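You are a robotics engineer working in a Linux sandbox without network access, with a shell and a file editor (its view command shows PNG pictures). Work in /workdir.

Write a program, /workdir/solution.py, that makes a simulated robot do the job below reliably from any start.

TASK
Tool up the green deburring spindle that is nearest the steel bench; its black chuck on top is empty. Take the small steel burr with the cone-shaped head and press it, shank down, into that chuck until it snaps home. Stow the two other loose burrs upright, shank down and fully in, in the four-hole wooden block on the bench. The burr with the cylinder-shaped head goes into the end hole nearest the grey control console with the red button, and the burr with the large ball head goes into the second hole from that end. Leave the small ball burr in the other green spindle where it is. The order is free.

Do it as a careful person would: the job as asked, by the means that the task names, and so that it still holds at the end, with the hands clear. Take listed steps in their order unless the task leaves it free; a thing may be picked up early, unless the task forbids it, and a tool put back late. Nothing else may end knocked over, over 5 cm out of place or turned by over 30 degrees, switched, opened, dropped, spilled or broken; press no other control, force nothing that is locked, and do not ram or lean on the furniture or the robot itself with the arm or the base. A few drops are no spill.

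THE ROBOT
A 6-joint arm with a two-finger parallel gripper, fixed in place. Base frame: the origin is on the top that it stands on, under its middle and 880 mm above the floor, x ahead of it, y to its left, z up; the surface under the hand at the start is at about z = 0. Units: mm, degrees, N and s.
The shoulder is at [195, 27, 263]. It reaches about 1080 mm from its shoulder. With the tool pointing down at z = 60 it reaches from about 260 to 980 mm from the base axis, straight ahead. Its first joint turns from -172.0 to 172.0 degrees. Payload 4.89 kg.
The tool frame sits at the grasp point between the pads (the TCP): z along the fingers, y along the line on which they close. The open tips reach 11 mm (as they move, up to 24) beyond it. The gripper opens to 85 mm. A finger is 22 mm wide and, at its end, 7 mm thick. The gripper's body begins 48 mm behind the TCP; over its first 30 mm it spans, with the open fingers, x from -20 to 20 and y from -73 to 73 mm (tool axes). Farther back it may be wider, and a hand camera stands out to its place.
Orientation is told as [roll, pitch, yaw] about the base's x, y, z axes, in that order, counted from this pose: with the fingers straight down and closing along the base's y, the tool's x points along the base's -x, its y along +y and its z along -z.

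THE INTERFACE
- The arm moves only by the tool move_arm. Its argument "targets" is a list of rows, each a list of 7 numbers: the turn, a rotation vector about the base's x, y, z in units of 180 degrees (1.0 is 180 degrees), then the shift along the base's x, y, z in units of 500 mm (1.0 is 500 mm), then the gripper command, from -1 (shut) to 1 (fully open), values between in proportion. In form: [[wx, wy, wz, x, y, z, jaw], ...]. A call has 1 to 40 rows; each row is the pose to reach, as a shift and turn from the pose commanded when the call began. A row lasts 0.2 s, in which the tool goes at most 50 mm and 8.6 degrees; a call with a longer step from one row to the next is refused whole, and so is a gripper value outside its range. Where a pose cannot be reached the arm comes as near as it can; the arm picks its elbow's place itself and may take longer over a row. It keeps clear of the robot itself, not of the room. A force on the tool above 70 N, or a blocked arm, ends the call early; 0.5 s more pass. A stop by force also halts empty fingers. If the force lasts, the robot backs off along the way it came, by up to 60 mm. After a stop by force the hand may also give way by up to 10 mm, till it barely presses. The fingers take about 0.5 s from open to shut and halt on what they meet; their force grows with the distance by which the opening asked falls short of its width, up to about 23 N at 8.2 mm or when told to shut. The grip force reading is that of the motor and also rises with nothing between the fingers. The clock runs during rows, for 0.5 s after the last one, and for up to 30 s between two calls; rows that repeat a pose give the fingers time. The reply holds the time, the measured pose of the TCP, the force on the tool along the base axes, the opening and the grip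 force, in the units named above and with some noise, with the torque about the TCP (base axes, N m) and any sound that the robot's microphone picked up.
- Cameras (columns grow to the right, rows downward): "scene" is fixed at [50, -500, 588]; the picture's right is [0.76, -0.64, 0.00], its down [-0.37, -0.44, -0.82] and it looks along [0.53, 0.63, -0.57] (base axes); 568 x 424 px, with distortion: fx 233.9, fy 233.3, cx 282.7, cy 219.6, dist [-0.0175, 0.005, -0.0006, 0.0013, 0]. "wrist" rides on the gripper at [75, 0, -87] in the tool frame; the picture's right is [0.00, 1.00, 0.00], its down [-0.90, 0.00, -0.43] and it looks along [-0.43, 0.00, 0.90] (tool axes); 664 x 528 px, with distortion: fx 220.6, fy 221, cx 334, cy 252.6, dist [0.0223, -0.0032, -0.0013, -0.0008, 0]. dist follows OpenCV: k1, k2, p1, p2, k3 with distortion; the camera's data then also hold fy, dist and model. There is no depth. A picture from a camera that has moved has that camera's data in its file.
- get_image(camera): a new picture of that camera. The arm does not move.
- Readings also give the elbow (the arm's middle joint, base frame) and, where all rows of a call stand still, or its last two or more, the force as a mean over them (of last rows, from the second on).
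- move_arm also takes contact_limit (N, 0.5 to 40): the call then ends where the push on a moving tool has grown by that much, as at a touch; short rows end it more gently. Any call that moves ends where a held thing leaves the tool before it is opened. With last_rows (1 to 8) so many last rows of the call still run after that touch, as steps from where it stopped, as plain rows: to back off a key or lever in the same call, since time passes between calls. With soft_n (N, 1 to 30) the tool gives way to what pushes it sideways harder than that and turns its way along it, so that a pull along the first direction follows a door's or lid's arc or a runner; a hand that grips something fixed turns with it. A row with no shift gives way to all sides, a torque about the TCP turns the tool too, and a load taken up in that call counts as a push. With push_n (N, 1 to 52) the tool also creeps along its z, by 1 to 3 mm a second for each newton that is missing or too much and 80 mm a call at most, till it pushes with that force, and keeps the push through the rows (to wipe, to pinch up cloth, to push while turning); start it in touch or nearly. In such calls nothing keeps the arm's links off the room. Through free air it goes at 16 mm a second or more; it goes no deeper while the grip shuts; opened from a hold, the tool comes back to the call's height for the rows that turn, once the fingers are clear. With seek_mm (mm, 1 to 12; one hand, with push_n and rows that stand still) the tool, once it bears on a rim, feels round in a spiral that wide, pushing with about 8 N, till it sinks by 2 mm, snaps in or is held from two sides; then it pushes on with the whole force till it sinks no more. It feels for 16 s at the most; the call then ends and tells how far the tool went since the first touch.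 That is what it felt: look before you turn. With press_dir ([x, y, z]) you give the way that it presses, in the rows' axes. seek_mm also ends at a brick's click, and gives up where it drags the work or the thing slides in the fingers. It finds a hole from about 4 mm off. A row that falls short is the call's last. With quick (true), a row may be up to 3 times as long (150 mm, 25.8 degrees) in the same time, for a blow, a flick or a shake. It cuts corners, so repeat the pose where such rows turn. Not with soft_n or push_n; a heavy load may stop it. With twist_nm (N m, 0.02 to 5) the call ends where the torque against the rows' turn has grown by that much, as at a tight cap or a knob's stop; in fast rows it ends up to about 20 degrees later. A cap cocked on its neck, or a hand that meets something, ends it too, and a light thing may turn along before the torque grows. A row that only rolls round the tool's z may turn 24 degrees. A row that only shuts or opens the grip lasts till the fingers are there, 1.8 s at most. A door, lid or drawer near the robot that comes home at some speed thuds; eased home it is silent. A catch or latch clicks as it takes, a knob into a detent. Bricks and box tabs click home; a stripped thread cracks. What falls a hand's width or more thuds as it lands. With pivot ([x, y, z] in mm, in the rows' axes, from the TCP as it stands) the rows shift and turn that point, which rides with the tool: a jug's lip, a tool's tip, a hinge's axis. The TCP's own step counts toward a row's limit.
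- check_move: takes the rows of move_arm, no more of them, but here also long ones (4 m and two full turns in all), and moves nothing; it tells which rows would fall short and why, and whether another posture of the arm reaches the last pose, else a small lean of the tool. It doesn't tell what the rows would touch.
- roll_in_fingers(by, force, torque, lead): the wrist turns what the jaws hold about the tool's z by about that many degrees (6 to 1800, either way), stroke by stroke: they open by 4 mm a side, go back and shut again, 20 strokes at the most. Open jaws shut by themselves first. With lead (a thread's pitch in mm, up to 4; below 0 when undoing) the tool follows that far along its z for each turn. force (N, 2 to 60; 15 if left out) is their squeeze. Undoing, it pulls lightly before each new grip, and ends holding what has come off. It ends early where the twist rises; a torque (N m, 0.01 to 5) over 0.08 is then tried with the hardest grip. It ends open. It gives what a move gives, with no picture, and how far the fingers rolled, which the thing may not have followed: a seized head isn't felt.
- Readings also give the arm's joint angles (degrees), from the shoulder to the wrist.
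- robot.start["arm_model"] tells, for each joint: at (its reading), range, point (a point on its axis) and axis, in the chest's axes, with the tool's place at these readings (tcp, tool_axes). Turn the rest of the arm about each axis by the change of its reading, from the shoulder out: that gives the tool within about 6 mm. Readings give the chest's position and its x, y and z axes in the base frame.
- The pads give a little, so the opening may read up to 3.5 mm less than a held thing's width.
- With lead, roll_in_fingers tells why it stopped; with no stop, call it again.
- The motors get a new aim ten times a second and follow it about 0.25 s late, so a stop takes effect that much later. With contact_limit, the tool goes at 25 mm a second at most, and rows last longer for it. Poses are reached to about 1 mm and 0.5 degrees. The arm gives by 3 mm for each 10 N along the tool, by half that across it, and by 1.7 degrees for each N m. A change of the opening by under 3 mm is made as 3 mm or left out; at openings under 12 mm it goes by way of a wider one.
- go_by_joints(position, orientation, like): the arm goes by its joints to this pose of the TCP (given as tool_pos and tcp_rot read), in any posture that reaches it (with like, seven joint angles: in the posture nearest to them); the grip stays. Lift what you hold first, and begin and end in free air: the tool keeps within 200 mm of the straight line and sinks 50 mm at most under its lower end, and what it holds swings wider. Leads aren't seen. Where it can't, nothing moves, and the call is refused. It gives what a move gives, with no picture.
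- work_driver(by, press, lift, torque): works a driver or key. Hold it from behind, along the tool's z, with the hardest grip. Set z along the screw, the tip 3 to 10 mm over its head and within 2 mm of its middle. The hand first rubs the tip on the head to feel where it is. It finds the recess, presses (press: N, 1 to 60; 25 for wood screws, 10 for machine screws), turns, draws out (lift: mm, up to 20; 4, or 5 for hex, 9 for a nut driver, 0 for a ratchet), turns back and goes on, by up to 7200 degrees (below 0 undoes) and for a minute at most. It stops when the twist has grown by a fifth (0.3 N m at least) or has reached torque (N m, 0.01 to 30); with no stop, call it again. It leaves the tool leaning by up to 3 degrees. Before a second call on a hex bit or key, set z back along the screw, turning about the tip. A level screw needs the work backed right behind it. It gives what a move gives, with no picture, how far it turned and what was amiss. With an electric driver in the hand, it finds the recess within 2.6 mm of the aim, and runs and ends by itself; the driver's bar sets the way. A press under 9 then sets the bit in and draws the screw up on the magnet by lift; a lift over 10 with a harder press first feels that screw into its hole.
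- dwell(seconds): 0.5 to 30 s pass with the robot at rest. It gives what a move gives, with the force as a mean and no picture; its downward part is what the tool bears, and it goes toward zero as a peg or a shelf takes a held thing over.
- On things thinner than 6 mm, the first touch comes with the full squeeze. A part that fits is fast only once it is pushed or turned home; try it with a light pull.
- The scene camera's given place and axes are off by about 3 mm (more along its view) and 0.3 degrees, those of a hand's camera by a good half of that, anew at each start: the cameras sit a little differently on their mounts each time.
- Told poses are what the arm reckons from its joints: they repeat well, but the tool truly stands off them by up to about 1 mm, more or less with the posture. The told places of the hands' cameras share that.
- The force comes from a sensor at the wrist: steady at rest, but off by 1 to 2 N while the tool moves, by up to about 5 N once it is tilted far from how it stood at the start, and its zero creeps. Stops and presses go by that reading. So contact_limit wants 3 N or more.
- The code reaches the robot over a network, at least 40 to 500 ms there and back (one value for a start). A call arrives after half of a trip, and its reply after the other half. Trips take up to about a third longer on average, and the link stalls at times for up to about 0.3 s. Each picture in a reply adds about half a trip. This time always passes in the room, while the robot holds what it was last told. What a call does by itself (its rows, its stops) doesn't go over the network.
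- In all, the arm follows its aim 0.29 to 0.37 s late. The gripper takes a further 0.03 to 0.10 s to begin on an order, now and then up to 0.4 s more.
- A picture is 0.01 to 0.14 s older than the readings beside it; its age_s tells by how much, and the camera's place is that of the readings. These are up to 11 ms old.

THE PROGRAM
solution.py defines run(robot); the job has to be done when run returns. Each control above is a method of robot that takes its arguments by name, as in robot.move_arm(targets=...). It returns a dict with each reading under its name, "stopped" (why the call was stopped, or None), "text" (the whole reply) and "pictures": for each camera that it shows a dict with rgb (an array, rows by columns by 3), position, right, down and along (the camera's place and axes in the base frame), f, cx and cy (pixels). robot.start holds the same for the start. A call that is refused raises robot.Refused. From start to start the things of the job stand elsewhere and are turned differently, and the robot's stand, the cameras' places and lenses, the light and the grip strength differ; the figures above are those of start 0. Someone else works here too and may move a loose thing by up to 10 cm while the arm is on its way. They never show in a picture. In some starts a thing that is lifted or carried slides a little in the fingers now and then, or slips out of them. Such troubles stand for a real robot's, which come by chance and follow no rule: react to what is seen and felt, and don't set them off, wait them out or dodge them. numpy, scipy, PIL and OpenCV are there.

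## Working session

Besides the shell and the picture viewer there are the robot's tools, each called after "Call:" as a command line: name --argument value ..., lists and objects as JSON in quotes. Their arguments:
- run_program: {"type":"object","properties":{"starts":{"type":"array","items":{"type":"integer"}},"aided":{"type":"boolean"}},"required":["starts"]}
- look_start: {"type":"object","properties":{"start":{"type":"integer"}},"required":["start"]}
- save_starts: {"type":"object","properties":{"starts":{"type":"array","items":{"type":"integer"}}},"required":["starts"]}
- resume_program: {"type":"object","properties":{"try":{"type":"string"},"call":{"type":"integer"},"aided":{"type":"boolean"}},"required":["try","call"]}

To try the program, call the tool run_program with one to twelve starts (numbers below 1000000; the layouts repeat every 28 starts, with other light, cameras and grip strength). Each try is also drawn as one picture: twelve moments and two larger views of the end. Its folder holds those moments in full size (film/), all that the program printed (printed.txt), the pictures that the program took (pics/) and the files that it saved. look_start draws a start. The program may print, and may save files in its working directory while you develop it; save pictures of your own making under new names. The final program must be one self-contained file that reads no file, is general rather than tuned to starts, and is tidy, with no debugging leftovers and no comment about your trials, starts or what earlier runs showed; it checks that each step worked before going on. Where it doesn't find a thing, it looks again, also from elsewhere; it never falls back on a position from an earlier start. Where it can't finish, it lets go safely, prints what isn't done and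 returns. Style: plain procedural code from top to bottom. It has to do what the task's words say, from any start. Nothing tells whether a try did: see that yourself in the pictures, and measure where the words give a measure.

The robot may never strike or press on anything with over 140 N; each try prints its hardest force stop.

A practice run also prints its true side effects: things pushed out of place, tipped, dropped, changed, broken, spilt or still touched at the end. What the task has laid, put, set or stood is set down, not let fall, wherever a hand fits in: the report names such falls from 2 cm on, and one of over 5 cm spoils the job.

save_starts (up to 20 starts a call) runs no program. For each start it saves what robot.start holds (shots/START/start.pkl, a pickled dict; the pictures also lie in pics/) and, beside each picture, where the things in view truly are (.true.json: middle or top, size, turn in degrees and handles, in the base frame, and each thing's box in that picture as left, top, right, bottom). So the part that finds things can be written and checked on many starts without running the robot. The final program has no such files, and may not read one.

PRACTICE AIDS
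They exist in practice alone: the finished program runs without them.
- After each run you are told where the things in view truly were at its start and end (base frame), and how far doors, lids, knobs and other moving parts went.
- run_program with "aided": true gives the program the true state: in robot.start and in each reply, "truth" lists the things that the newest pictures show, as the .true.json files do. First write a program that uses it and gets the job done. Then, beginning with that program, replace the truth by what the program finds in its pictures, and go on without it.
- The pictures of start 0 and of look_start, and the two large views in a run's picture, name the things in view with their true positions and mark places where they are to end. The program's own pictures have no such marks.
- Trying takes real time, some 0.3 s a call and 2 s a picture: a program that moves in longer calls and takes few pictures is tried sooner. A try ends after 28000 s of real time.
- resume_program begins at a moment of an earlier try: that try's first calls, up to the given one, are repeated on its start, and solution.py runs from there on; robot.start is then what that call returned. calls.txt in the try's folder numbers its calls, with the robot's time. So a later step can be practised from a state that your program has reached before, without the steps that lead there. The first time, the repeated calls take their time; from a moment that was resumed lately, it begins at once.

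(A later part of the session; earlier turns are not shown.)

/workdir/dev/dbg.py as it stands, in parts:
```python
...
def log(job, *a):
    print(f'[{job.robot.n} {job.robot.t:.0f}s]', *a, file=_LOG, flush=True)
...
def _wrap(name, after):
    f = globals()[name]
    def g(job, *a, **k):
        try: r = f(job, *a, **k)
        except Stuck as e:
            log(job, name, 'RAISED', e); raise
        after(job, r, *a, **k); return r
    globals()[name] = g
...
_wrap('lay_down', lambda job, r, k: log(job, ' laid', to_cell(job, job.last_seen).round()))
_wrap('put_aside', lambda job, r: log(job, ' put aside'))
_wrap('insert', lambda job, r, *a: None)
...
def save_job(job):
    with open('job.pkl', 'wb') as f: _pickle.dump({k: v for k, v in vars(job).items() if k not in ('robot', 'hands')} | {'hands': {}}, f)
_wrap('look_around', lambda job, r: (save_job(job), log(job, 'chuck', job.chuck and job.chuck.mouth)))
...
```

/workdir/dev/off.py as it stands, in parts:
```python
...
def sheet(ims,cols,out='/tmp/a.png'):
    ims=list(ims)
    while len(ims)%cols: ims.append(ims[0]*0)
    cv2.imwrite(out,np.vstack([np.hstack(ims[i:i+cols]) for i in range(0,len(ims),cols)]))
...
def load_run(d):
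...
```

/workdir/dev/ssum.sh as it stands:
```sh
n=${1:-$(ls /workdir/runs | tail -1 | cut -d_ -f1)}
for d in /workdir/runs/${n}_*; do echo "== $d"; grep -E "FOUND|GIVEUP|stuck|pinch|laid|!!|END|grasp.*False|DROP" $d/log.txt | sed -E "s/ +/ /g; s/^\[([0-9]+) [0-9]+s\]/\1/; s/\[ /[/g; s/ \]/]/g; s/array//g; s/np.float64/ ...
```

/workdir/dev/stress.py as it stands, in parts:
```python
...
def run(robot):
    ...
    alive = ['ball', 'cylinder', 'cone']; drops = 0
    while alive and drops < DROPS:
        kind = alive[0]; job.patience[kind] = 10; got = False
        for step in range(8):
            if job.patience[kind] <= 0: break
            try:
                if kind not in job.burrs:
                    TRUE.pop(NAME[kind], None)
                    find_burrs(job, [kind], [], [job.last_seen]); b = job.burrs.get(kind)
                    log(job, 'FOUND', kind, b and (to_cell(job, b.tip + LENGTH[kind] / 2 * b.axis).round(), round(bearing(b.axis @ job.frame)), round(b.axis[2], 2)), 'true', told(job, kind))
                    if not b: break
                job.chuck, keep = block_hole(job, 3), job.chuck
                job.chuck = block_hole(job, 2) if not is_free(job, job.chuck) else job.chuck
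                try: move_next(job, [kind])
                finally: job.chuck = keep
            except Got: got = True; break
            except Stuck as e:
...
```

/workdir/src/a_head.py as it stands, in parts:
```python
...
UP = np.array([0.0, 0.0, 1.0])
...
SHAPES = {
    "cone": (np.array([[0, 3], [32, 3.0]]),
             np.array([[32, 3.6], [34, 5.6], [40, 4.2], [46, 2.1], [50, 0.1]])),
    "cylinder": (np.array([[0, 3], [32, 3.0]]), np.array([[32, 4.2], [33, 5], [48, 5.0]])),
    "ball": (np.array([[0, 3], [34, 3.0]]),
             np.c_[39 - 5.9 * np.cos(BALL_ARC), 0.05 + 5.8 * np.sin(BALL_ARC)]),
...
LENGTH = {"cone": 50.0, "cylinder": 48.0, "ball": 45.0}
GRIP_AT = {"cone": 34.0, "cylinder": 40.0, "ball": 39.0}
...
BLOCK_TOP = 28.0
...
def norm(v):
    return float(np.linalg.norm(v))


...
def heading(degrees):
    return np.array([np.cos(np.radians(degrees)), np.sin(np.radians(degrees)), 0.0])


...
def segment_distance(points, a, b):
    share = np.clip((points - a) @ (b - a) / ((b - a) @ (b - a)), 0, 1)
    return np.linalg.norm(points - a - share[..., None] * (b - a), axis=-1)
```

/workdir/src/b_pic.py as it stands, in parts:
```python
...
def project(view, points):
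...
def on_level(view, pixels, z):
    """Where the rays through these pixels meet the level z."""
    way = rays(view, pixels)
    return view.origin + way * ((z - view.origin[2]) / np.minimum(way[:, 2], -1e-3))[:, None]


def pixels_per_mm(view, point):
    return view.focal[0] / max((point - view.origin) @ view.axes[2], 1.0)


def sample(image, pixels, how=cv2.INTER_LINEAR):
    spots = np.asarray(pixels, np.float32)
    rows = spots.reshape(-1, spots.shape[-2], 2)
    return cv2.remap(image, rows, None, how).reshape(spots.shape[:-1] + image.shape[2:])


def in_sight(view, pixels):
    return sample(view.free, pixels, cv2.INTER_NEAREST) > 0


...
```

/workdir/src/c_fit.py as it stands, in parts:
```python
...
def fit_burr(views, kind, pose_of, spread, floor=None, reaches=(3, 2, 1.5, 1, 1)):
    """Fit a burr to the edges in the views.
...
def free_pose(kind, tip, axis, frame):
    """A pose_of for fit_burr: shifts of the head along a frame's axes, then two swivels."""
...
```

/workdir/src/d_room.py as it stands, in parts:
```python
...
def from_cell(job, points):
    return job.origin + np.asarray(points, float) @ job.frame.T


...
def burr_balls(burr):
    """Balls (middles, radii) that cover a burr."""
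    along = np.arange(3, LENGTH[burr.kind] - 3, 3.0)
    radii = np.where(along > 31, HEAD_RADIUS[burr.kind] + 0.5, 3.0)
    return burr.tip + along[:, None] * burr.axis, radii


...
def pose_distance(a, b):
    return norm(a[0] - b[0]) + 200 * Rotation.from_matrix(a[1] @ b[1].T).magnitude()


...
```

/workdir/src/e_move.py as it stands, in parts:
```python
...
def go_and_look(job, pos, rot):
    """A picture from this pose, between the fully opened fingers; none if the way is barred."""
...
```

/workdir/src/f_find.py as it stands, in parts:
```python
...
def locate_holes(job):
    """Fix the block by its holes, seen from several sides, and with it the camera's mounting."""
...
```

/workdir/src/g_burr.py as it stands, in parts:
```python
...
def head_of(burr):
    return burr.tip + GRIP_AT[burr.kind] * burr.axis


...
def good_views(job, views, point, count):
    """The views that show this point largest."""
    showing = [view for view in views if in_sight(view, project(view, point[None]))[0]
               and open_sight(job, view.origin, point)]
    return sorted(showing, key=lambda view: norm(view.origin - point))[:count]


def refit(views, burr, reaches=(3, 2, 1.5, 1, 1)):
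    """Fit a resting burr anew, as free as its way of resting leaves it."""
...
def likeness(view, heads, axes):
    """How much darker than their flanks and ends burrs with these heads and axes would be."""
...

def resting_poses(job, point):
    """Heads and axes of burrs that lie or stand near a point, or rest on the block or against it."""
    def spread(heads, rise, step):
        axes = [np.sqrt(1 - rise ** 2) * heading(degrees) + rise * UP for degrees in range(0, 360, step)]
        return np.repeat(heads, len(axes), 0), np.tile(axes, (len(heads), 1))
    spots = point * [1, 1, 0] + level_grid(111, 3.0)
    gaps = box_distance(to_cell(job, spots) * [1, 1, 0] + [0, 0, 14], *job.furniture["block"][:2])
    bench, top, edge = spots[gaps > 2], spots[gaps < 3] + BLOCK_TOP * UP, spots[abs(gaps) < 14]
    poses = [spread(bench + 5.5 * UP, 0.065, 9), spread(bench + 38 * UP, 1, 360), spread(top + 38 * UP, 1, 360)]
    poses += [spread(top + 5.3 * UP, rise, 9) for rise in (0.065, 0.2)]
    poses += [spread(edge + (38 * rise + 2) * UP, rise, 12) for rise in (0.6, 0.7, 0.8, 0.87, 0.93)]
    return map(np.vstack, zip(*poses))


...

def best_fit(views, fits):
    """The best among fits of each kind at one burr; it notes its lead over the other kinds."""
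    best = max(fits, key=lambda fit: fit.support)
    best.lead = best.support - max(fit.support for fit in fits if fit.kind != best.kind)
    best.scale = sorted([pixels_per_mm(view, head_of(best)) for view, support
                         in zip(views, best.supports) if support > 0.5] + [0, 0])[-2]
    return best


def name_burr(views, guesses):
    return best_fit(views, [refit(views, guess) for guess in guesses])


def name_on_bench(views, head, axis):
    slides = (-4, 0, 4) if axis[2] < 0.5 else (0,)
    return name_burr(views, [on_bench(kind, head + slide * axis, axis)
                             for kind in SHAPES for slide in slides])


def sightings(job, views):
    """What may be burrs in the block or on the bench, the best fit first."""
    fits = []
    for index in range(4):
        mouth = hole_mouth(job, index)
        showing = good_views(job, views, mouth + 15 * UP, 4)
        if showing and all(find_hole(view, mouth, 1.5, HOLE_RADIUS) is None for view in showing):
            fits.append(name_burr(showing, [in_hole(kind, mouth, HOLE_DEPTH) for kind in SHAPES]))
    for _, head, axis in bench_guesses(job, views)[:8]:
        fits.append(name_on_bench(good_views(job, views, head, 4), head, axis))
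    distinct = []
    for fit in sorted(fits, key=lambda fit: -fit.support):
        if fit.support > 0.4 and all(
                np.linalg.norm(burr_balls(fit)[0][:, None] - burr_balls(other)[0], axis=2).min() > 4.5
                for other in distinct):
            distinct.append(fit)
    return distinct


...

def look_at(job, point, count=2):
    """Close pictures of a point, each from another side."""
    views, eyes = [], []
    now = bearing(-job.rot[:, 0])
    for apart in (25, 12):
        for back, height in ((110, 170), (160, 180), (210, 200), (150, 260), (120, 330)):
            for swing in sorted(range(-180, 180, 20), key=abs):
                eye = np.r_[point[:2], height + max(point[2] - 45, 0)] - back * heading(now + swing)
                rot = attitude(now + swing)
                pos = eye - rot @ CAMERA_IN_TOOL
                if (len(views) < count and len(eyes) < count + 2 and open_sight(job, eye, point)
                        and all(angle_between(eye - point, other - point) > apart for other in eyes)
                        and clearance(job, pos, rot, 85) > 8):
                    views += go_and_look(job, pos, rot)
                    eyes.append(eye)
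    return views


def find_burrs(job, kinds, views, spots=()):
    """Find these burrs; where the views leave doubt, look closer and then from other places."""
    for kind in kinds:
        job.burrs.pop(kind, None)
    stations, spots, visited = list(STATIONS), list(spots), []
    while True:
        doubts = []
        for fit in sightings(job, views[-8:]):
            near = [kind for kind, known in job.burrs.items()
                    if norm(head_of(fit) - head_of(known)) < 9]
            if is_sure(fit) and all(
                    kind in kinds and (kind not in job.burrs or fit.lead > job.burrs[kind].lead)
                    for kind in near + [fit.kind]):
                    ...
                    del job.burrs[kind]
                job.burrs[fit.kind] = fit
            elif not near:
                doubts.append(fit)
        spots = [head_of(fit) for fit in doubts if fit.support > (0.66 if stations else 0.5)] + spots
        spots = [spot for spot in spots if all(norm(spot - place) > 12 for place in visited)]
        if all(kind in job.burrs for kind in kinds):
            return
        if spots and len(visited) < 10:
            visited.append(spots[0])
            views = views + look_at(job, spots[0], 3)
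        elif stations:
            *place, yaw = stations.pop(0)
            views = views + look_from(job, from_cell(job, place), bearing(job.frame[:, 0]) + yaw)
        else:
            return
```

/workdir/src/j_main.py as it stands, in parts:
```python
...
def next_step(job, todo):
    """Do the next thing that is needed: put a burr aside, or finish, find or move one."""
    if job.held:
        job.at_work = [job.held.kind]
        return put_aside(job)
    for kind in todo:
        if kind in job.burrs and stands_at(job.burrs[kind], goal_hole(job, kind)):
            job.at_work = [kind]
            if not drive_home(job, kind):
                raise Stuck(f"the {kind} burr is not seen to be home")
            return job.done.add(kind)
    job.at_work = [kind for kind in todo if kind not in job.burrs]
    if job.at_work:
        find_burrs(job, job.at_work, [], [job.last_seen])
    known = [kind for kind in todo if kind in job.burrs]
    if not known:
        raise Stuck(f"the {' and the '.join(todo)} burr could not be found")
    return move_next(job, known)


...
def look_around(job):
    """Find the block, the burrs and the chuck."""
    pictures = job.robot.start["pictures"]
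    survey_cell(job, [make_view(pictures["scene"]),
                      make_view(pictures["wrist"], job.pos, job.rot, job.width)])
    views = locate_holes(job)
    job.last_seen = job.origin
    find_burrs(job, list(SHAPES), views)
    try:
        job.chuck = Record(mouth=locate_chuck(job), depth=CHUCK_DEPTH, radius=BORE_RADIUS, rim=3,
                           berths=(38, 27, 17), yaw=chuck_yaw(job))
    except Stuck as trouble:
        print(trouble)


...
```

```bash
cd /workdir && sed -i 's/20000/8000/g' src/g_burr.py
python3 dev/rset.py 039_start2 039_start5 | cut -d' ' -f2- > /tmp/o1 & W="[.8,.3,-.1]" python3 dev/rset.py 039_start2 039_start5 | cut -d' ' -f2,5- > /tmp/o2; wait; cat /tmp/o1 | tr -s ' .' ; echo; cat /tmp/o2 | tr -s ' .'
```

```text
62 2.9s 1.1s cyl>cyl 0.68/0.06 e0.5 t1; con>con 0.83/0.24 e0.5 t0; . . . . . . . . 
102 2.7s 1.0s con>con 0.88/0.27 e0.8 t0; cyl>cyl 0.78/0.12 e0.8 t2; cyl>cyl 0.78/0.12 e0.9 t2; . . . . . . . 
148 2.2s 1.1s con>con 0.92/0.27 e0.3 t0; . cyl>cyl 0.69/0.02 e2.9 t2; . . . . . . cyl>cyl 0.70/0.04 e2.3 t2; MISS [('bal', [97.0, 58.0, 5.0])]
170 2.1s 1.0s cyl>cyl 0.81/0.16 e0.8 t1; . . con>con 0.85/0.19 e0.3 t1; . . cyl>con 0.66/0.04 e1.5 t1; . . . MISS [('bal', [97.0, 58.0, 5.0])]
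193 2.1s 1.2s con>con 0.89/0.27 e0.5 t1; cyl>cyl 0.73/0.15 e0.8 t1; con>con 0.89/0.24 e0.5 t1; cyl>cyl 0.73/0.35 e0.9 t1; . . . . . . 
218 3.0s 1.2s cyl>cyl 0.72/0.32 e0.9 t0; . . . bal>bal 0.31/0.05 e6.2 t-0; con>con 0.88/0.18 e0.8 t1; . . . . 
258 2.5s 1.1s . con>con 0.89/0.21 e0.9 t1; cyl>cyl 0.75/0.08 e0.6 t1; . cyl>cyl 0.75/0.12 e0.6 t1; con>con 0.89/0.20 e0.9 t0; . . . . MISS [('bal', [97.0, 58.0, 5.0])]
280 2.6s 1.2s . . . . . cyl>cyl 0.58/0.00 e1.3 t5; . . . . MISS [('con', [37.0, 18.0, 5.0]), ('bal', [97.0, 58.0, 5.0])]
293 2.3s 1.2s . . . cyl>con 0.36/0.03 e6.3 t-9; . . . bal>bal 0.39/0.09 e6.5 t5; . . MISS [('con', [37.0, 18.0, 5.0])]
300 1.5s 1.2s . . . . . . . . . . 
332 2.8s 1.2s cyl>cyl 0.70/0.15 e1.1 t2; bal>con 0.35/0.02 e9.0 t3; . . . cyl>cyl 0.78/0.24 e1.8 t-4; . . . . MISS [('con', [37.0, 18.0, 5.0])]
68 2.7s 1.2s . con>con 0.81/0.28 e0.5 t0; cyl>bal 0.61/0.07 e3.0 t-1; . . . . bal>bal 0.78/0.18 e1.2 t0; . . 
88 2.9s 1.3s bal>bal 0.89/0.27 e0.8 t0; . cyl>cyl 0.87/0.16 e0.8 t1; . . con>con 0.79/0.24 e0.7 t0; . . . cyl>cyl 0.87/0.18 e0.8 t1; 
110 2.4s 1.0s cyl>cyl 0.85/0.10 e0.6 t-2; cyl>cyl 0.86/0.17 e0.5 t-0; con>con 0.39/0.11 e5.4 t13; cyl>cyl 0.85/0.10 e0.6 t-2; . . . . . . MISS [('bal', [4.0, 0.0, 51.0])]
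138 2.3s 1.1s con>con 0.86/0.38 e1.4 t-0; bal>bal 0.38/0.01 e5.0 t-1; cyl>cyl 0.87/0.15 e0.3 t1; cyl>cyl 0.87/0.14 e0.2 t1; . . . . . . 
185 2.4s 1.0s con>con 0.51/0.11 e2.4 t-0; . . cyl>cyl 0.86/0.17 e0.6 t1; . . . . . . MISS [('bal', [3.0, -24.0, 33.0])]
206 2.3s 1.1s cyl>cyl 0.79/0.05 e0.7 t1; con>con 0.78/0.22 e1.4 t-0; . . cyl>cyl 0.76/0.04 e1.8 t1; bal>bal 0.85/0.28 e0.9 t-0; . . . . 
251 2.5s 1.2s con>con 0.56/0.16 e1.5 t4; . cyl>cyl 0.86/0.13 e0.9 t1; bal>bal 0.56/0.13 e3.1 t-7; . . . . . . 
274 2.4s 1.1s con>con 0.39/0.05 e6.0 t-2; cyl>cyl 0.80/0.15 e0.6 t1; bal>con 0.44/0.01 e7.5 t-2; . . cyl>cyl 0.80/0.29 e0.6 t1; . . . . 
281 1.5s 1.2s . . . . . . . . . . 

62 cyl>con 0.59/0.02 e1.6 t-0; con>con 0.83/0.24 e0.5 t0; cyl>cyl 0.67/0.28 e0.6 t3; . . . . cyl>bal 0.60/0.04 e3.0 t-1; . . 
102 con>con 0.88/0.26 e0.8 t0; cyl>cyl 0.78/0.11 e0.9 t1; cyl>cyl 0.78/0.12 e0.9 t2; . . . . . . . 
148 con>con 0.92/0.27 e0.3 t0; . cyl>cyl 0.70/0.03 e2.2 t2; . . . cyl>cyl 0.68/0.02 e2.8 t2; . . . MISS [('bal', [97.0, 58.0, 5.0])]
170 . cyl>cyl 0.81/0.15 e0.8 t1; . . . con>con 0.84/0.19 e0.3 t1; cyl>con 0.66/0.04 e1.6 t1; . . . MISS [('bal', [97.0, 58.0, 5.0])]
193 cyl>cyl 0.75/0.14 e1.0 t1; con>con 0.88/0.27 e0.5 t1; cyl>cyl 0.75/0.15 e1.0 t1; con>con 0.88/0.26 e0.5 t1; . . . cyl>cyl 0.74/0.13 e1.0 t1; . . 
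218 cyl>cyl 0.69/0.11 e1.0 t2; . . . bal>bal 0.28/0.01 e6.4 t2; . con>con 0.87/0.18 e0.8 t1; . . . 
258 bal>con 0.29/0.02 e8.6 t-4; cyl>cyl 0.80/0.14 e1.1 t1; con>con 0.89/0.21 e0.9 t0; cyl>cyl 0.80/0.14 e1.2 t1; . con>con 0.88/0.20 e0.9 t1; . . . . 
280 . . . . cyl>bal 0.58/0.03 e2.2 t7; . bal>con 0.36/0.04 e9.5 t6; . . . MISS [('con', [37.0, 18.0, 5.0])]
293 . . . . cyl>con 0.38/0.04 e7.0 t-9; . . bal>bal 0.39/0.04 e7.0 t4; . . MISS [('con', [37.0, 18.0, 5.0])]
300 . . . . . . . . . . 
332 cyl>cyl 0.71/0.16 e1.0 t3; bal>con 0.36/0.02 e9.2 t1; . . cyl>cyl 0.78/0.23 e2.1 t-5; . . . con>con 0.44/0.03 e0.2 t-0; . 
68 con>con 0.83/0.29 e0.5 t0; . cyl>cyl 0.84/0.36 e1.0 t-0; . . . . bal>bal 0.78/0.18 e1.2 t0; . . 
88 bal>bal 0.89/0.26 e0.8 t0; . . cyl>cyl 0.86/0.15 e0.8 t1; . con>con 0.79/0.24 e0.7 t0; . . . cyl>cyl 0.87/0.18 e0.8 t1; 
110 cyl>cyl 0.85/0.10 e0.6 t-2; cyl>cyl 0.86/0.18 e0.5 t-1; con>con 0.38/0.12 e4.6 t13; cyl>cyl 0.84/0.10 e0.5 t-2; . . . . . . MISS [('bal', [4.0, 0.0, 51.0])]
138 con>con 0.52/0.04 e3.0 t-1; bal>cyl 0.47/0.07 e0.8 t-2; cyl>cyl 0.87/0.14 e0.2 t1; bal>bal 0.75/0.42 e1.1 t-0; . cyl>cyl 0.87/0.14 e0.2 t1; . . . . 
185 con>bal 0.41/0.06 e3.2 t-1; . . cyl>cyl 0.86/0.17 e0.6 t1; . . . . . . MISS [('bal', [3.0, -24.0, 33.0])]
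206 cyl>cyl 0.79/0.05 e0.7 t1; con>con 0.79/0.30 e1.3 t-0; bal>bal 0.86/0.13 e0.9 t-0; cyl>cyl 0.79/0.04 e0.7 t1; . . . . . . 
251 con>con 0.58/0.16 e1.2 t3; bal>bal 0.57/0.13 e3.0 t-6; . cyl>cyl 0.85/0.13 e0.9 t1; . . . . . . 
274 con>con 0.38/0.03 e4.2 t-3; bal>con 0.46/0.03 e8.3 t-0; cyl>cyl 0.80/0.13 e0.6 t1; . . . . cyl>cyl 0.80/0.16 e0.7 t1; . . 
281 . . . . . . . . . . 
```

```bash
cd /workdir && cat > dev/t14.py <<'EOF'
exec(open('/workdir/dev/off.py').read())
job,V=load_run('/workdir/runs/039_start2'); ims=[]
pairs=[(a,b) for a in V for b in V if a.meta['n']<105 and b.meta['n']>295 and pose_distance((a.pos,a.rot),(b.pos,b.rot))<6]
print([(a.meta['n'],b.meta['n'],round(pose_distance((a.pos,a.rot),(b.pos,b.rot)),1)) for a,b in pairs])
def warp(a,b):
    px=np.moveaxis(np.indices(b.grey.shape,np.float32)[::-1],0,-1)
    q=project(a,on_level(b,px.reshape(-1,2),10.)).reshape(px.shape)
    return sample(a.rgb.astype(np.float32),q)
for a,b in [p for p in pairs if p[0].meta['n']>70][:9]:
    c=project(b,from_cell(job,np.array([35,30,10.]))[None])[0]
    if not 0<c[1]<380 or pixels_per_mm(b,job.origin)<.6: continue
    A=cv2.GaussianBlur(warp(a,b),(0,0),.8); B=cv2.GaussianBlur(b.rgb.astype(np.float32),(0,0),.8)
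    L=np.log((B+20)/(A+20)); L-=np.median(L[:380].reshape(-1,3),0)
    D=np.clip(128+250*L,0,255).astype(np.uint8); k=2.
    M=np.array([[k,0,-(c[0]-100)*k],[0,k,-(c[1]-100)*k]],float)
    ims.append([cv2.warpAffine(x[:,:,::-1],M,(400,400)) for x in (b.rgb,D)])
ims=ims[:3]; sheet([i[0] for i in ims]+[i[1] for i in ims],len(ims))
EOF
python3 dev/t14.py
```

```text
[(15, 302, 2.1), (77, 302, 1.9), (79, 304, 1.1), (81, 306, 2.0), (84, 309, 2.0), (86, 311, 1.3), (88, 313, 2.6), (90, 315, 2.3), (99, 318, 2.0), (102, 321, 1.3)]
```

View /tmp/a.png

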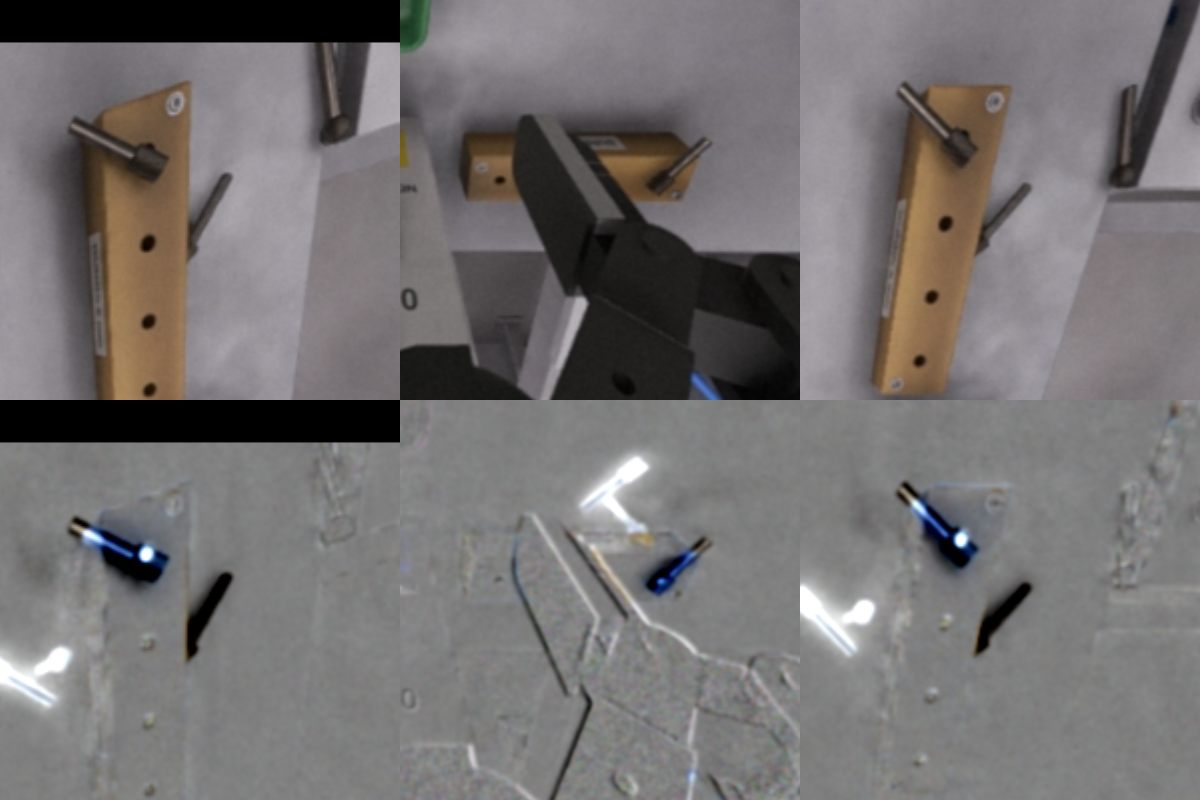

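```bash
cd /workdir && python3 - <<'EOF'
p='/workdir/src/g_burr.py'; s=open(p).read()
s=s[:s.index("def resting_poses(")]+s[s.index("def best_fit("):]
old=s[s.index("def best_fit("):s.index("def name_on_bench")]
new='''def name_burr(views, guesses):
    """Fit guesses of each kind at one burr; the best fit notes its lead over the other kinds."""
    fits = sorted((refit(views, guess) for guess in guesses), key=lambda fit: -fit.support)
    best = fits[0]
    best.lead = best.support - max(fit.support for fit in fits if fit.kind != best.kind)
    best.scale = sorted([pixels_per_mm(view, head_of(best)) for view, support
                         in zip(views, best.supports) if support > 0.5] + [0, 0])[-2]
    return best


'''
s=s.replace(old,new)
s=s.replace('''def look_at(job, point, count=2):''','''def changes(view, earlier):
    """A view divided by an earlier one from the same pose, so that only what is new stays dark."""
    pixels = np.moveaxis(np.indices(view.grey.shape)[::-1], 0, -1)
    places = on_level(view, pixels, BLOCK_TOP / 2).reshape(*view.grey.shape, 3)
    now, before = (cv2.GaussianBlur(each.rgb @ np.float32([0.7, 0.3, 0]), (0, 0), 0.6)
                   for each in (view, earlier))
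    ratio = (now + 15) / (sample(before, project(earlier, places)) + 15)
    grey = 150 * np.minimum(ratio / np.median(ratio[view.free > 0]), 1)
    return Record(**{**vars(view), "grey": grey, "free": view.free & earlier.free})


def new_shapes(job, views):
    """Guesses (head, axis) at burrs in any position, from views of the changes around the block."""
    grid = from_cell(job, np.mgrid[-210:220:3, -150:300:3, 4:72:3].T)
    darks = []
    for view in views:
        pixels = project(view, grid)
        darks.append((1 - sample(cv2.GaussianBlur(view.grey, (0, 0), 1.5), pixels) / 150)
                     * in_sight(view, pixels))
    dark = np.sort(darks, 0)[-3:-1].mean(0)
    for burr in job.burrs.values():
        dark[segment_distance(grid, burr.tip, burr.tip + LENGTH[burr.kind] * burr.axis) < 10] = 0
    axes = np.array([np.sqrt(1 - rise ** 2) * heading(137.5 * index) + rise * UP
                     for index, rise in enumerate(np.linspace(-0.1, 1, 500))])
    order = np.argsort(-dark, axis=None)[:min((dark > 0.15).sum(), 500)]
    rated = []
    for head in grid.reshape(-1, 3)[order]:
        merit = np.sort([likeness(view, np.tile(head, (500, 1)), axes) for view in views], 0)[-3:].mean(0)
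        merit[head[2] - GRIP_AT["cone"] * axes[:, 2] < -3] = 0
        rated.append((merit.max(), head, axes[merit.argmax()]))
    guesses = []
    for merit, head, axis in sorted(rated, key=lambda guess: -guess[0]):
        if merit > 0.2 and all(norm(head - other) > 7 for other, _ in guesses):
            guesses.append((head, axis))
    return guesses[:5]


def fit_anyhow(views, kind, head, axis):
    """Fit a burr that may rest in any way, from several starts around a guess."""
    frame = np.linalg.svd(axis[None])[2].T
    moved = free_pose(kind, head - GRIP_AT[kind] * axis, axis, frame)
    starts = np.random.default_rng(0).normal(0, (3, 1, 1, 3, 3), (12, 5))
    return max((fit_burr(views, kind, free_pose(kind, *moved(start), frame), (2, 2, 2, 5, 5))
                for start in starts), key=lambda fit: fit.support)


def find_newcomers(job, kinds, views):
    """Find missing burrs in views of the changes."""
    found = []
    for head, axis in new_shapes(job, views):
        showing = good_views(job, views, head - 10 * axis, 4)
        fits = [fit_anyhow(showing, kind, head, axis) for kind in SHAPES if len(showing) > 1]
        found += [fit for fit in fits if fit.kind in kinds
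                  and fit.support > max(0.5, *(other.support - 0.03 for other in fits))]
    for fit in sorted(found, key=lambda fit: -fit.support):
        if fit.kind not in job.burrs and not any(overlap(fit, other) for other in job.burrs.values()):
            fit.lead, job.burrs[fit.kind] = 0.0, fit


def look_at(job, point, count=2):''')
s=s.replace('''def sightings(job, views):''','''def overlap(burr, other):
    return np.linalg.norm(burr_balls(burr)[0][:, None] - burr_balls(other)[0], axis=2).min() < 4.5


def sightings(job, views):''')
s=s.replace('''        if fit.support > 0.4 and all(
                np.linalg.norm(burr_balls(fit)[0][:, None] - burr_balls(other)[0], axis=2).min() > 4.5
                for other in distinct):
''','''        if fit.support > 0.4 and not any(overlap(fit, other) for other in distinct):
''')
s=s.replace('''def find_burrs(job, kinds, views, spots=()):
    """Find these burrs; where the views leave doubt, look closer and then from other places."""
    for kind in kinds:
        job.burrs.pop(kind, None)
''','''def find_burrs(job, kinds, views, spots=(), changed=()):
    """Find these burrs; where the views leave doubt, look closer and then from other places."""
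''')
s=s.replace('''        if spots and len(visited) < 10:
''','''        if len(changed) > 2:
            find_newcomers(job, kinds, changed)
            changed = ()
        elif spots and len(visited) < 10:
''')
s+='''def find_again(job, kinds):
    """Find burrs that have gone astray, with the help of the first pictures of the block."""
    pairs = [(view, earlier) for earlier in job.survey
             for view in go_and_look(job, earlier.pos, earlier.rot)]
    find_burrs(job, kinds, [view for view, _ in pairs], [job.last_seen * [1, 1, 0] + 30 * UP],
               [changes(*pair) for pair in pairs])


'''
open(p,'w').write(s)
p='/workdir/src/j_main.py'; s=open(p).read()
s=s.replace("        find_burrs(job, job.at_work, [], [job.last_seen])","        find_again(job, job.at_work)")
s=s.replace("""    views = locate_holes(job)
    job.last_seen = job.origin
    find_burrs(job, list(SHAPES), views)""","""    job.survey, job.last_seen = locate_holes(job), job.origin
    find_burrs(job, list(SHAPES), job.survey)""")
open(p,'w').write(s)
p='/workdir/dev/stress.py'; s=open(p).read()
s=s.replace("find_burrs(job, [kind], [], [job.last_seen])","find_again(job, [kind])")
open(p,'w').write(s)
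p='/workdir/dev/dbg.py'; s=open(p).read()
s=s.replace("_wrap('put_aside'","""_wrap('find_newcomers', lambda job, r, kinds, v: log(job, ' newcomers', [(k, round(job.burrs[k].support, 2)) for k in kinds if k in job.burrs]))
_wrap('put_aside'""")
s=s.replace("if k not in ('robot', 'hands')","if k not in ('robot', 'hands', 'survey')")
open(p,'w').write(s)
EOF
sed -i 's/stuck|pinch/stuck|newcom|pinch/' dev/ssum.sh; tail -c 600 src/g_burr.py; sh dev/mk.sh dev/stress.py
```

```text
[0], 3)
        elif stations:
            *place, yaw = stations.pop(0)
            views = views + look_from(job, from_cell(job, place), bearing(job.frame[:, 0]) + yaw)
        else:
            return


def find_again(job, kinds):
    """Find burrs that have gone astray, with the help of the first pictures of the block."""
    pairs = [(view, earlier) for earlier in job.survey
             for view in go_and_look(job, earlier.pos, earlier.rot)]
    find_burrs(job, kinds, [view for view, _ in pairs], [job.last_seen * [1, 1, 0] + 30 * UP],
               [changes(*pair) for pair in pairs])
```

Call:
run_program --starts '[2,5]' --aided true

```text
start 2: the program ran to its end; ended at 1480 s after 485 calls; force stops 0; side effects: burr cone tipped; picture: runs/042_start2/film.png
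truly, at the start (base frame, mm): near spindle chuck middle [428.0, -44.0, 273.0], turned to 0.0 degrees (shut 0.0, open 360.0); cylinder burr middle [189.0, -300.0, 4.0], turned -90.0 degrees; fourth burr hole top [270.0, -369.0, 8.0], turned -90.0 degrees; large ball burr middle [114.0, -300.0, 23.0], turned -176.0 degrees; third burr hole top [270.0, -333.0, 8.0], turned -90.0 degrees; near spindle nose middle [428.0, -44.0, 204.0], turned to 0.0 degrees (shut -4.0, open 4.0)
truly, at the end (base frame, mm): near spindle chuck middle [428.0, -44.0, 273.0], turned to 0.0 degrees (shut 0.0, open 360.0); cylinder burr middle [313.0, -252.0, 4.0], turned -21.0 degrees; fourth burr hole top [270.0, -369.0, 8.0], turned -90.0 degrees; large ball burr middle [311.0, -278.0, 8.0], turned -123.0 degrees; third burr hole top [270.0, -333.0, 8.0], turned -90.0 degrees; near spindle nose middle [428.0, -44.0, 204.0], turned to 0.0 degrees (shut -4.0, open 4.0); cone burr middle [304.0, -250.0, 7.0], turned 18.0 degrees; near spindle switch middle [219.0, -465.0, 110.0], turned to 0.0 degrees (shut 0.0, open 80.0); far spindle switch middle [219.0, -540.0, 110.0], turned to 0.0 degrees (shut 0.0, open 80.0)
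truly, parts that move: near spindle chuck turns from 0 (shut) to 360 (open) degrees: 0 at the start, 0 to 0 on the way, 0 at the end; near spindle nose turns from -4 (shut) to 4 (open) degrees: 0 at the start, 0 to 0 on the way, 0 at the end; near spindle switch turns from 0 (shut) to 80 (open) degrees: 0 at the start, 0 to 0 on the way, 0 at the end; far spindle switch turns from 0 (shut) to 80 (open) degrees: 0 at the start, 0 to 0 on the way, 0 at the end; near brush switch turns from 0 (shut) to 80 (open) degrees: 0 at the start, 0 to 0 on the way, 0 at the end; console emergency stop button slides from 0 (shut) to 6 (open) mm: 0 at the start, 0 to 0 on the way, 0 at the end; far brush switch turns from 0 (shut) to 80 (open) degrees: 0 at the start, 0 to 0 on the way, 0 at the end; far spindle chuck turns from 0 (shut) to 360 (open) degrees: 0 at the start, 0 to 0 on the way, 0 at the end

start 5: the program ran to its end; ended at 1310 s after 455 calls; force stops 0; side effects: burr cone tipped; picture: runs/042_start5/film.png
truly, at the start (base frame, mm): near spindle chuck middle [428.0, -94.0, 273.0], turned to 0.0 degrees (shut 0.0, open 360.0); cylinder burr middle [189.0, -350.0, 4.0], turned -90.0 degrees; fourth burr hole top [270.0, -419.0, 8.0], turned -90.0 degrees; large ball burr middle [110.0, -440.0, 23.0], turned 44.0 degrees; third burr hole top [270.0, -383.0, 8.0], turned -90.0 degrees; near spindle switch middle [219.0, -515.0, 110.0], turned to 0.0 degrees (shut 0.0, open 80.0); far spindle switch middle [219.0, -590.0, 110.0], turned to 0.0 degrees (shut 0.0, open 80.0); near spindle nose middle [428.0, -94.0, 204.0], turned to 0.0 degrees (shut -4.0, open 4.0); cone burr middle [270.0, -311.0, 33.0], turned -90.0 degrees; near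 brush switch middle [219.0, -665.0, 110.0], turned to 0.0 degrees (shut 0.0, open 80.0)
truly, at the end (base frame, mm): near spindle chuck middle [428.0, -94.0, 273.0], turned to 0.0 degrees (shut 0.0, open 360.0); cylinder burr middle [215.0, -293.0, 4.0], turned 163.0 degrees; fourth burr hole top [270.0, -419.0, 8.0], turned -90.0 degrees; large ball burr middle [233.0, -379.0, 5.0], turned -126.0 degrees; third burr hole top [270.0, -383.0, 8.0], turned -90.0 degrees; cone burr middle [217.0, -273.0, 8.0], turned 74.0 degrees; near spindle nose middle [428.0, -94.0, 204.0], turned to 0.0 degrees (shut -4.0, open 4.0); far spindle air hose middle [573.0, -154.0, -93.0]; float air hose middle [575.0, -151.0, -102.0]; green parts tray middle [40.0, -675.0, 20.0], turned -91.0 degrees
truly, parts that move: near spindle chuck turns from 0 (shut) to 360 (open) degrees: 0 at the start, 0 to 0 on the way, 0 at the end; near spindle switch turns from 0 (shut) to 80 (open) degrees: 0 at the start, 0 to 0 on the way, 0 at the end; far spindle switch turns from 0 (shut) to 80 (open) degrees: 0 at the start, 0 to 0 on the way, 0 at the end; near spindle nose turns from -4 (shut) to 4 (open) degrees: 0 at the start, 0 to 0 on the way, 0 at the end; near brush switch turns from 0 (shut) to 80 (open) degrees: 0 at the start, 0 to 0 on the way, 0 at the end; console emergency stop button slides from 0 (shut) to 6 (open) mm: 0 at the start, 0 to 0 on the way, 0 at the end; far brush switch turns from 0 (shut) to 80 (open) degrees: 0 at the start, 0 to 0 on the way, 0 at the end; index button slides from 0 (shut) to 4 (open) mm: -0 at the start, -0 to -0 on the way, -0 at the end
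```

```bash
cd /workdir && sh dev/ssum.sh | cut -c1-90
```

```text
== /workdir/runs/042_start2
41 DROP ball [23. 51. 43]
58 DROP cylinder [45. 44. 42]
71 DROP cone [-48. 19. 55]
84 newcomers ['ball', 0.55]
84 FOUND ball [-68 39 4], -55, -0.04 true [42 40 8], 98
99 grasp ball False 18.9
99 stuck the ball burr was not where it had been seen
112 newcomers ['ball', 0.53]
112 FOUND ball [-68 39 4], -56, -0.04 true [42 40 8], 98
121 grasp ball False 24.4
121 stuck the ball burr was not where it had been seen
134 newcomers ['ball', 0.54]
134 FOUND ball [-68 39 4], -56, -0.04 true [42 40 8], 98
148 grasp ball False 18.9
148 stuck the ball burr was not where it had been seen
160 newcomers ['ball', 0.67]
160 FOUND ball [-67 37 5], 124, 0.07 true [42 40 8], 98
169 grasp ball False 24.1
169 stuck the ball burr was not where it had been seen
182 newcomers ['ball', 0.63]
182 FOUND ball [-69 40 5], 125, 0.08 true [42 40 8], 98
190 grasp ball False 24.4
190 stuck the ball burr was not where it had been seen
202 newcomers ['ball', 0.65]
202 FOUND ball [-69 39 5], 124, 0.08 true [42 40 8], 98
210 grasp ball False 24.1
210 stuck the ball burr was not where it had been seen
222 newcomers ['ball', 0.57]
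222 FOUND ball [-69 39 5], 123, 0.11 true [42 40 8], 98
231 grasp ball False 24.1
231 stuck the ball burr was not where it had been seen
244 newcomers ['ball', 0.65]
244 FOUND ball [-69 39 5], 124, 0.08 true [42 40 8], 98
252 grasp ball False 24.4
252 stuck the ball burr was not where it had been seen
252 GIVEUP ball [42 40 8], 98
264 newcomers ['cylinder', 0.61]
264 FOUND cylinder [-70 40 4], 124, 0.03 true [43 63 4], 87
272 grasp cylinder False 24.4
272 stuck the cylinder burr was not where it had been seen
284 newcomers ['cylinder', 0.62]
284 FOUND cylinder [-70 41 5], 124, 0.07 true [43 63 4], 87
293 grasp cylinder False 24.4
293 stuck the cylinder burr was not where it had been seen
306 newcomers ['cylinder', 0.62]
306 FOUND cylinder [-69 40 4], 124, 0.05 true [43 63 4], 87
314 grasp cylinder False 24.4
314 stuck the cylinder burr was not where it had been seen
326 newcomers ['cylinder', 0.62]
326 FOUND cylinder [-69 40 4], 124, 0.03 true [43 63 4], 87
334 grasp cylinder False 24.4
334 stuck the cylinder burr was not where it had been seen
346 newcomers ['cylinder', 0.62]
346 FOUND cylinder [-69 40 5], 124, 0.07 true [43 63 4], 87
355 grasp cylinder False 24.1
355 stuck the cylinder burr was not where it had been seen
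368 newcomers ['cylinder', 0.59]
368 FOUND cylinder [-70 40 4], 124, 0.04 true [43 63 4], 87
376 grasp cylinder False 24.4
376 stuck the cylinder burr was not where it had been seen
388 newcomers ['cylinder', 0.62]
388 FOUND cylinder [-69 40 5], 124, 0.06 true [43 63 4], 87
396 grasp cylinder False 24.4
396 stuck the cylinder burr was not where it had been seen
408 newcomers ['cylinder', 0.62]
408 FOUND cylinder [-69 40 5], 124, 0.07 true [43 63 4], 87
417 grasp cylinder False 24.4
417 stuck the cylinder burr was not where it had been seen
417 GIVEUP cylinder [43 63 4], 87
430 newcomers ['cone', 0.58]
430 FOUND cone [-70 42 2], 126, 0.22 true [-70 41 5], 86
444 DROP cone [16. 53. 80]
457 newcomers []
485 FOUND cone None true [34 65 7], 102
485 GIVEUP cone [34 65 7], 102
485 END 4
== /workdir/runs/042_start5
38 DROP ball [-16. -39. 55]
53 DROP cylinder [-46. -13. 80]
66 DROP cone [5. 81. 42]
80 newcomers ['ball', 0.74]
80 FOUND ball [-16 -39 50], 51, 1.0 true [-18 -39 51], 4
83 grasp ball False 45.3
83 stuck the ball burr was not where it had been seen
95 newcomers ['ball', 0.88]
95 FOUND ball [-46 -38 5], -158, -0.01 true [-46 -38 5], 86
110 DROP ball [48. -8. 80]
124 newcomers ['cylinder', 0.83]
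124 FOUND cylinder [-81 33 4], 142, 0.04 true [-81 34 4], 87
138 DROP cylinder [-9. 78. 80]
151 newcomers ['cone', 0.59]
151 FOUND cone [66 12 6], 49, 0.22 true [-19 87 5], 86
159 grasp cone False 23.9
159 stuck the cone burr was not where it had been seen
171 FOUND cone [-20 87 4], -164, 0.06 true [-19 87 5], 86
171 pinch [-29. 85. 5] -164 25.0, 90, 0, 0, 58.0, 1.4
188 laid [-110. 52. 5]
200 FOUND cone [-102 55 5], -164, 0.06 true [-101 56 5], 86
214 DROP cone [-18. 29. 80]
227 newcomers ['ball', 0.87]
227 FOUND ball [65 10 5], 43, 0.05 true [66 10 5], 86
242 DROP ball [-45. 5. 55]
256 FOUND cylinder [28 120 3], -50, 0.07 true [29 120 4], 87
[270] !! stopped in row 33: the held thing left the tool; the commanded pose is now the me
270 DROP slip
283 newcomers ['cone', 0.9]
283 FOUND cone [-32 51 5], -92, 0.09 true [-31 51 5], 86
283 pinch [-32. 42. 6] -92 25.0, 90, 0, -7.5, 58.0, -0.1
300 laid [-65. 45. 6]
312 newcomers ['cone', 0.9]
312 FOUND cone [-65 53 5], -93, 0.08 true [-64 53 5], 86
326 DROP cone [5. 7. 80]
339 FOUND ball [-59 -4 4], -140, 0.06 true [-58 -3 5], 86
355 DROP ball [-31. 18. 80]
369 newcomers []
381 FOUND cylinder [17 113 5], -158, 0.06 true [18 113 4], 87
395 DROP cylinder [-1. 62. 42]
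408 FOUND cone [38 -0 5], -79, 0.06 true [39 0 5], 86
408 pinch [40. -9. 5] -79 25.0, 82, -15, 0, 58.0, 1.3
426 laid [60. 5. 5]
439 FOUND cone [59 13 5], -79, 0.07 true [60 14 5], 86
454 DROP cone [-26. 81. 42]
455 END 12
```

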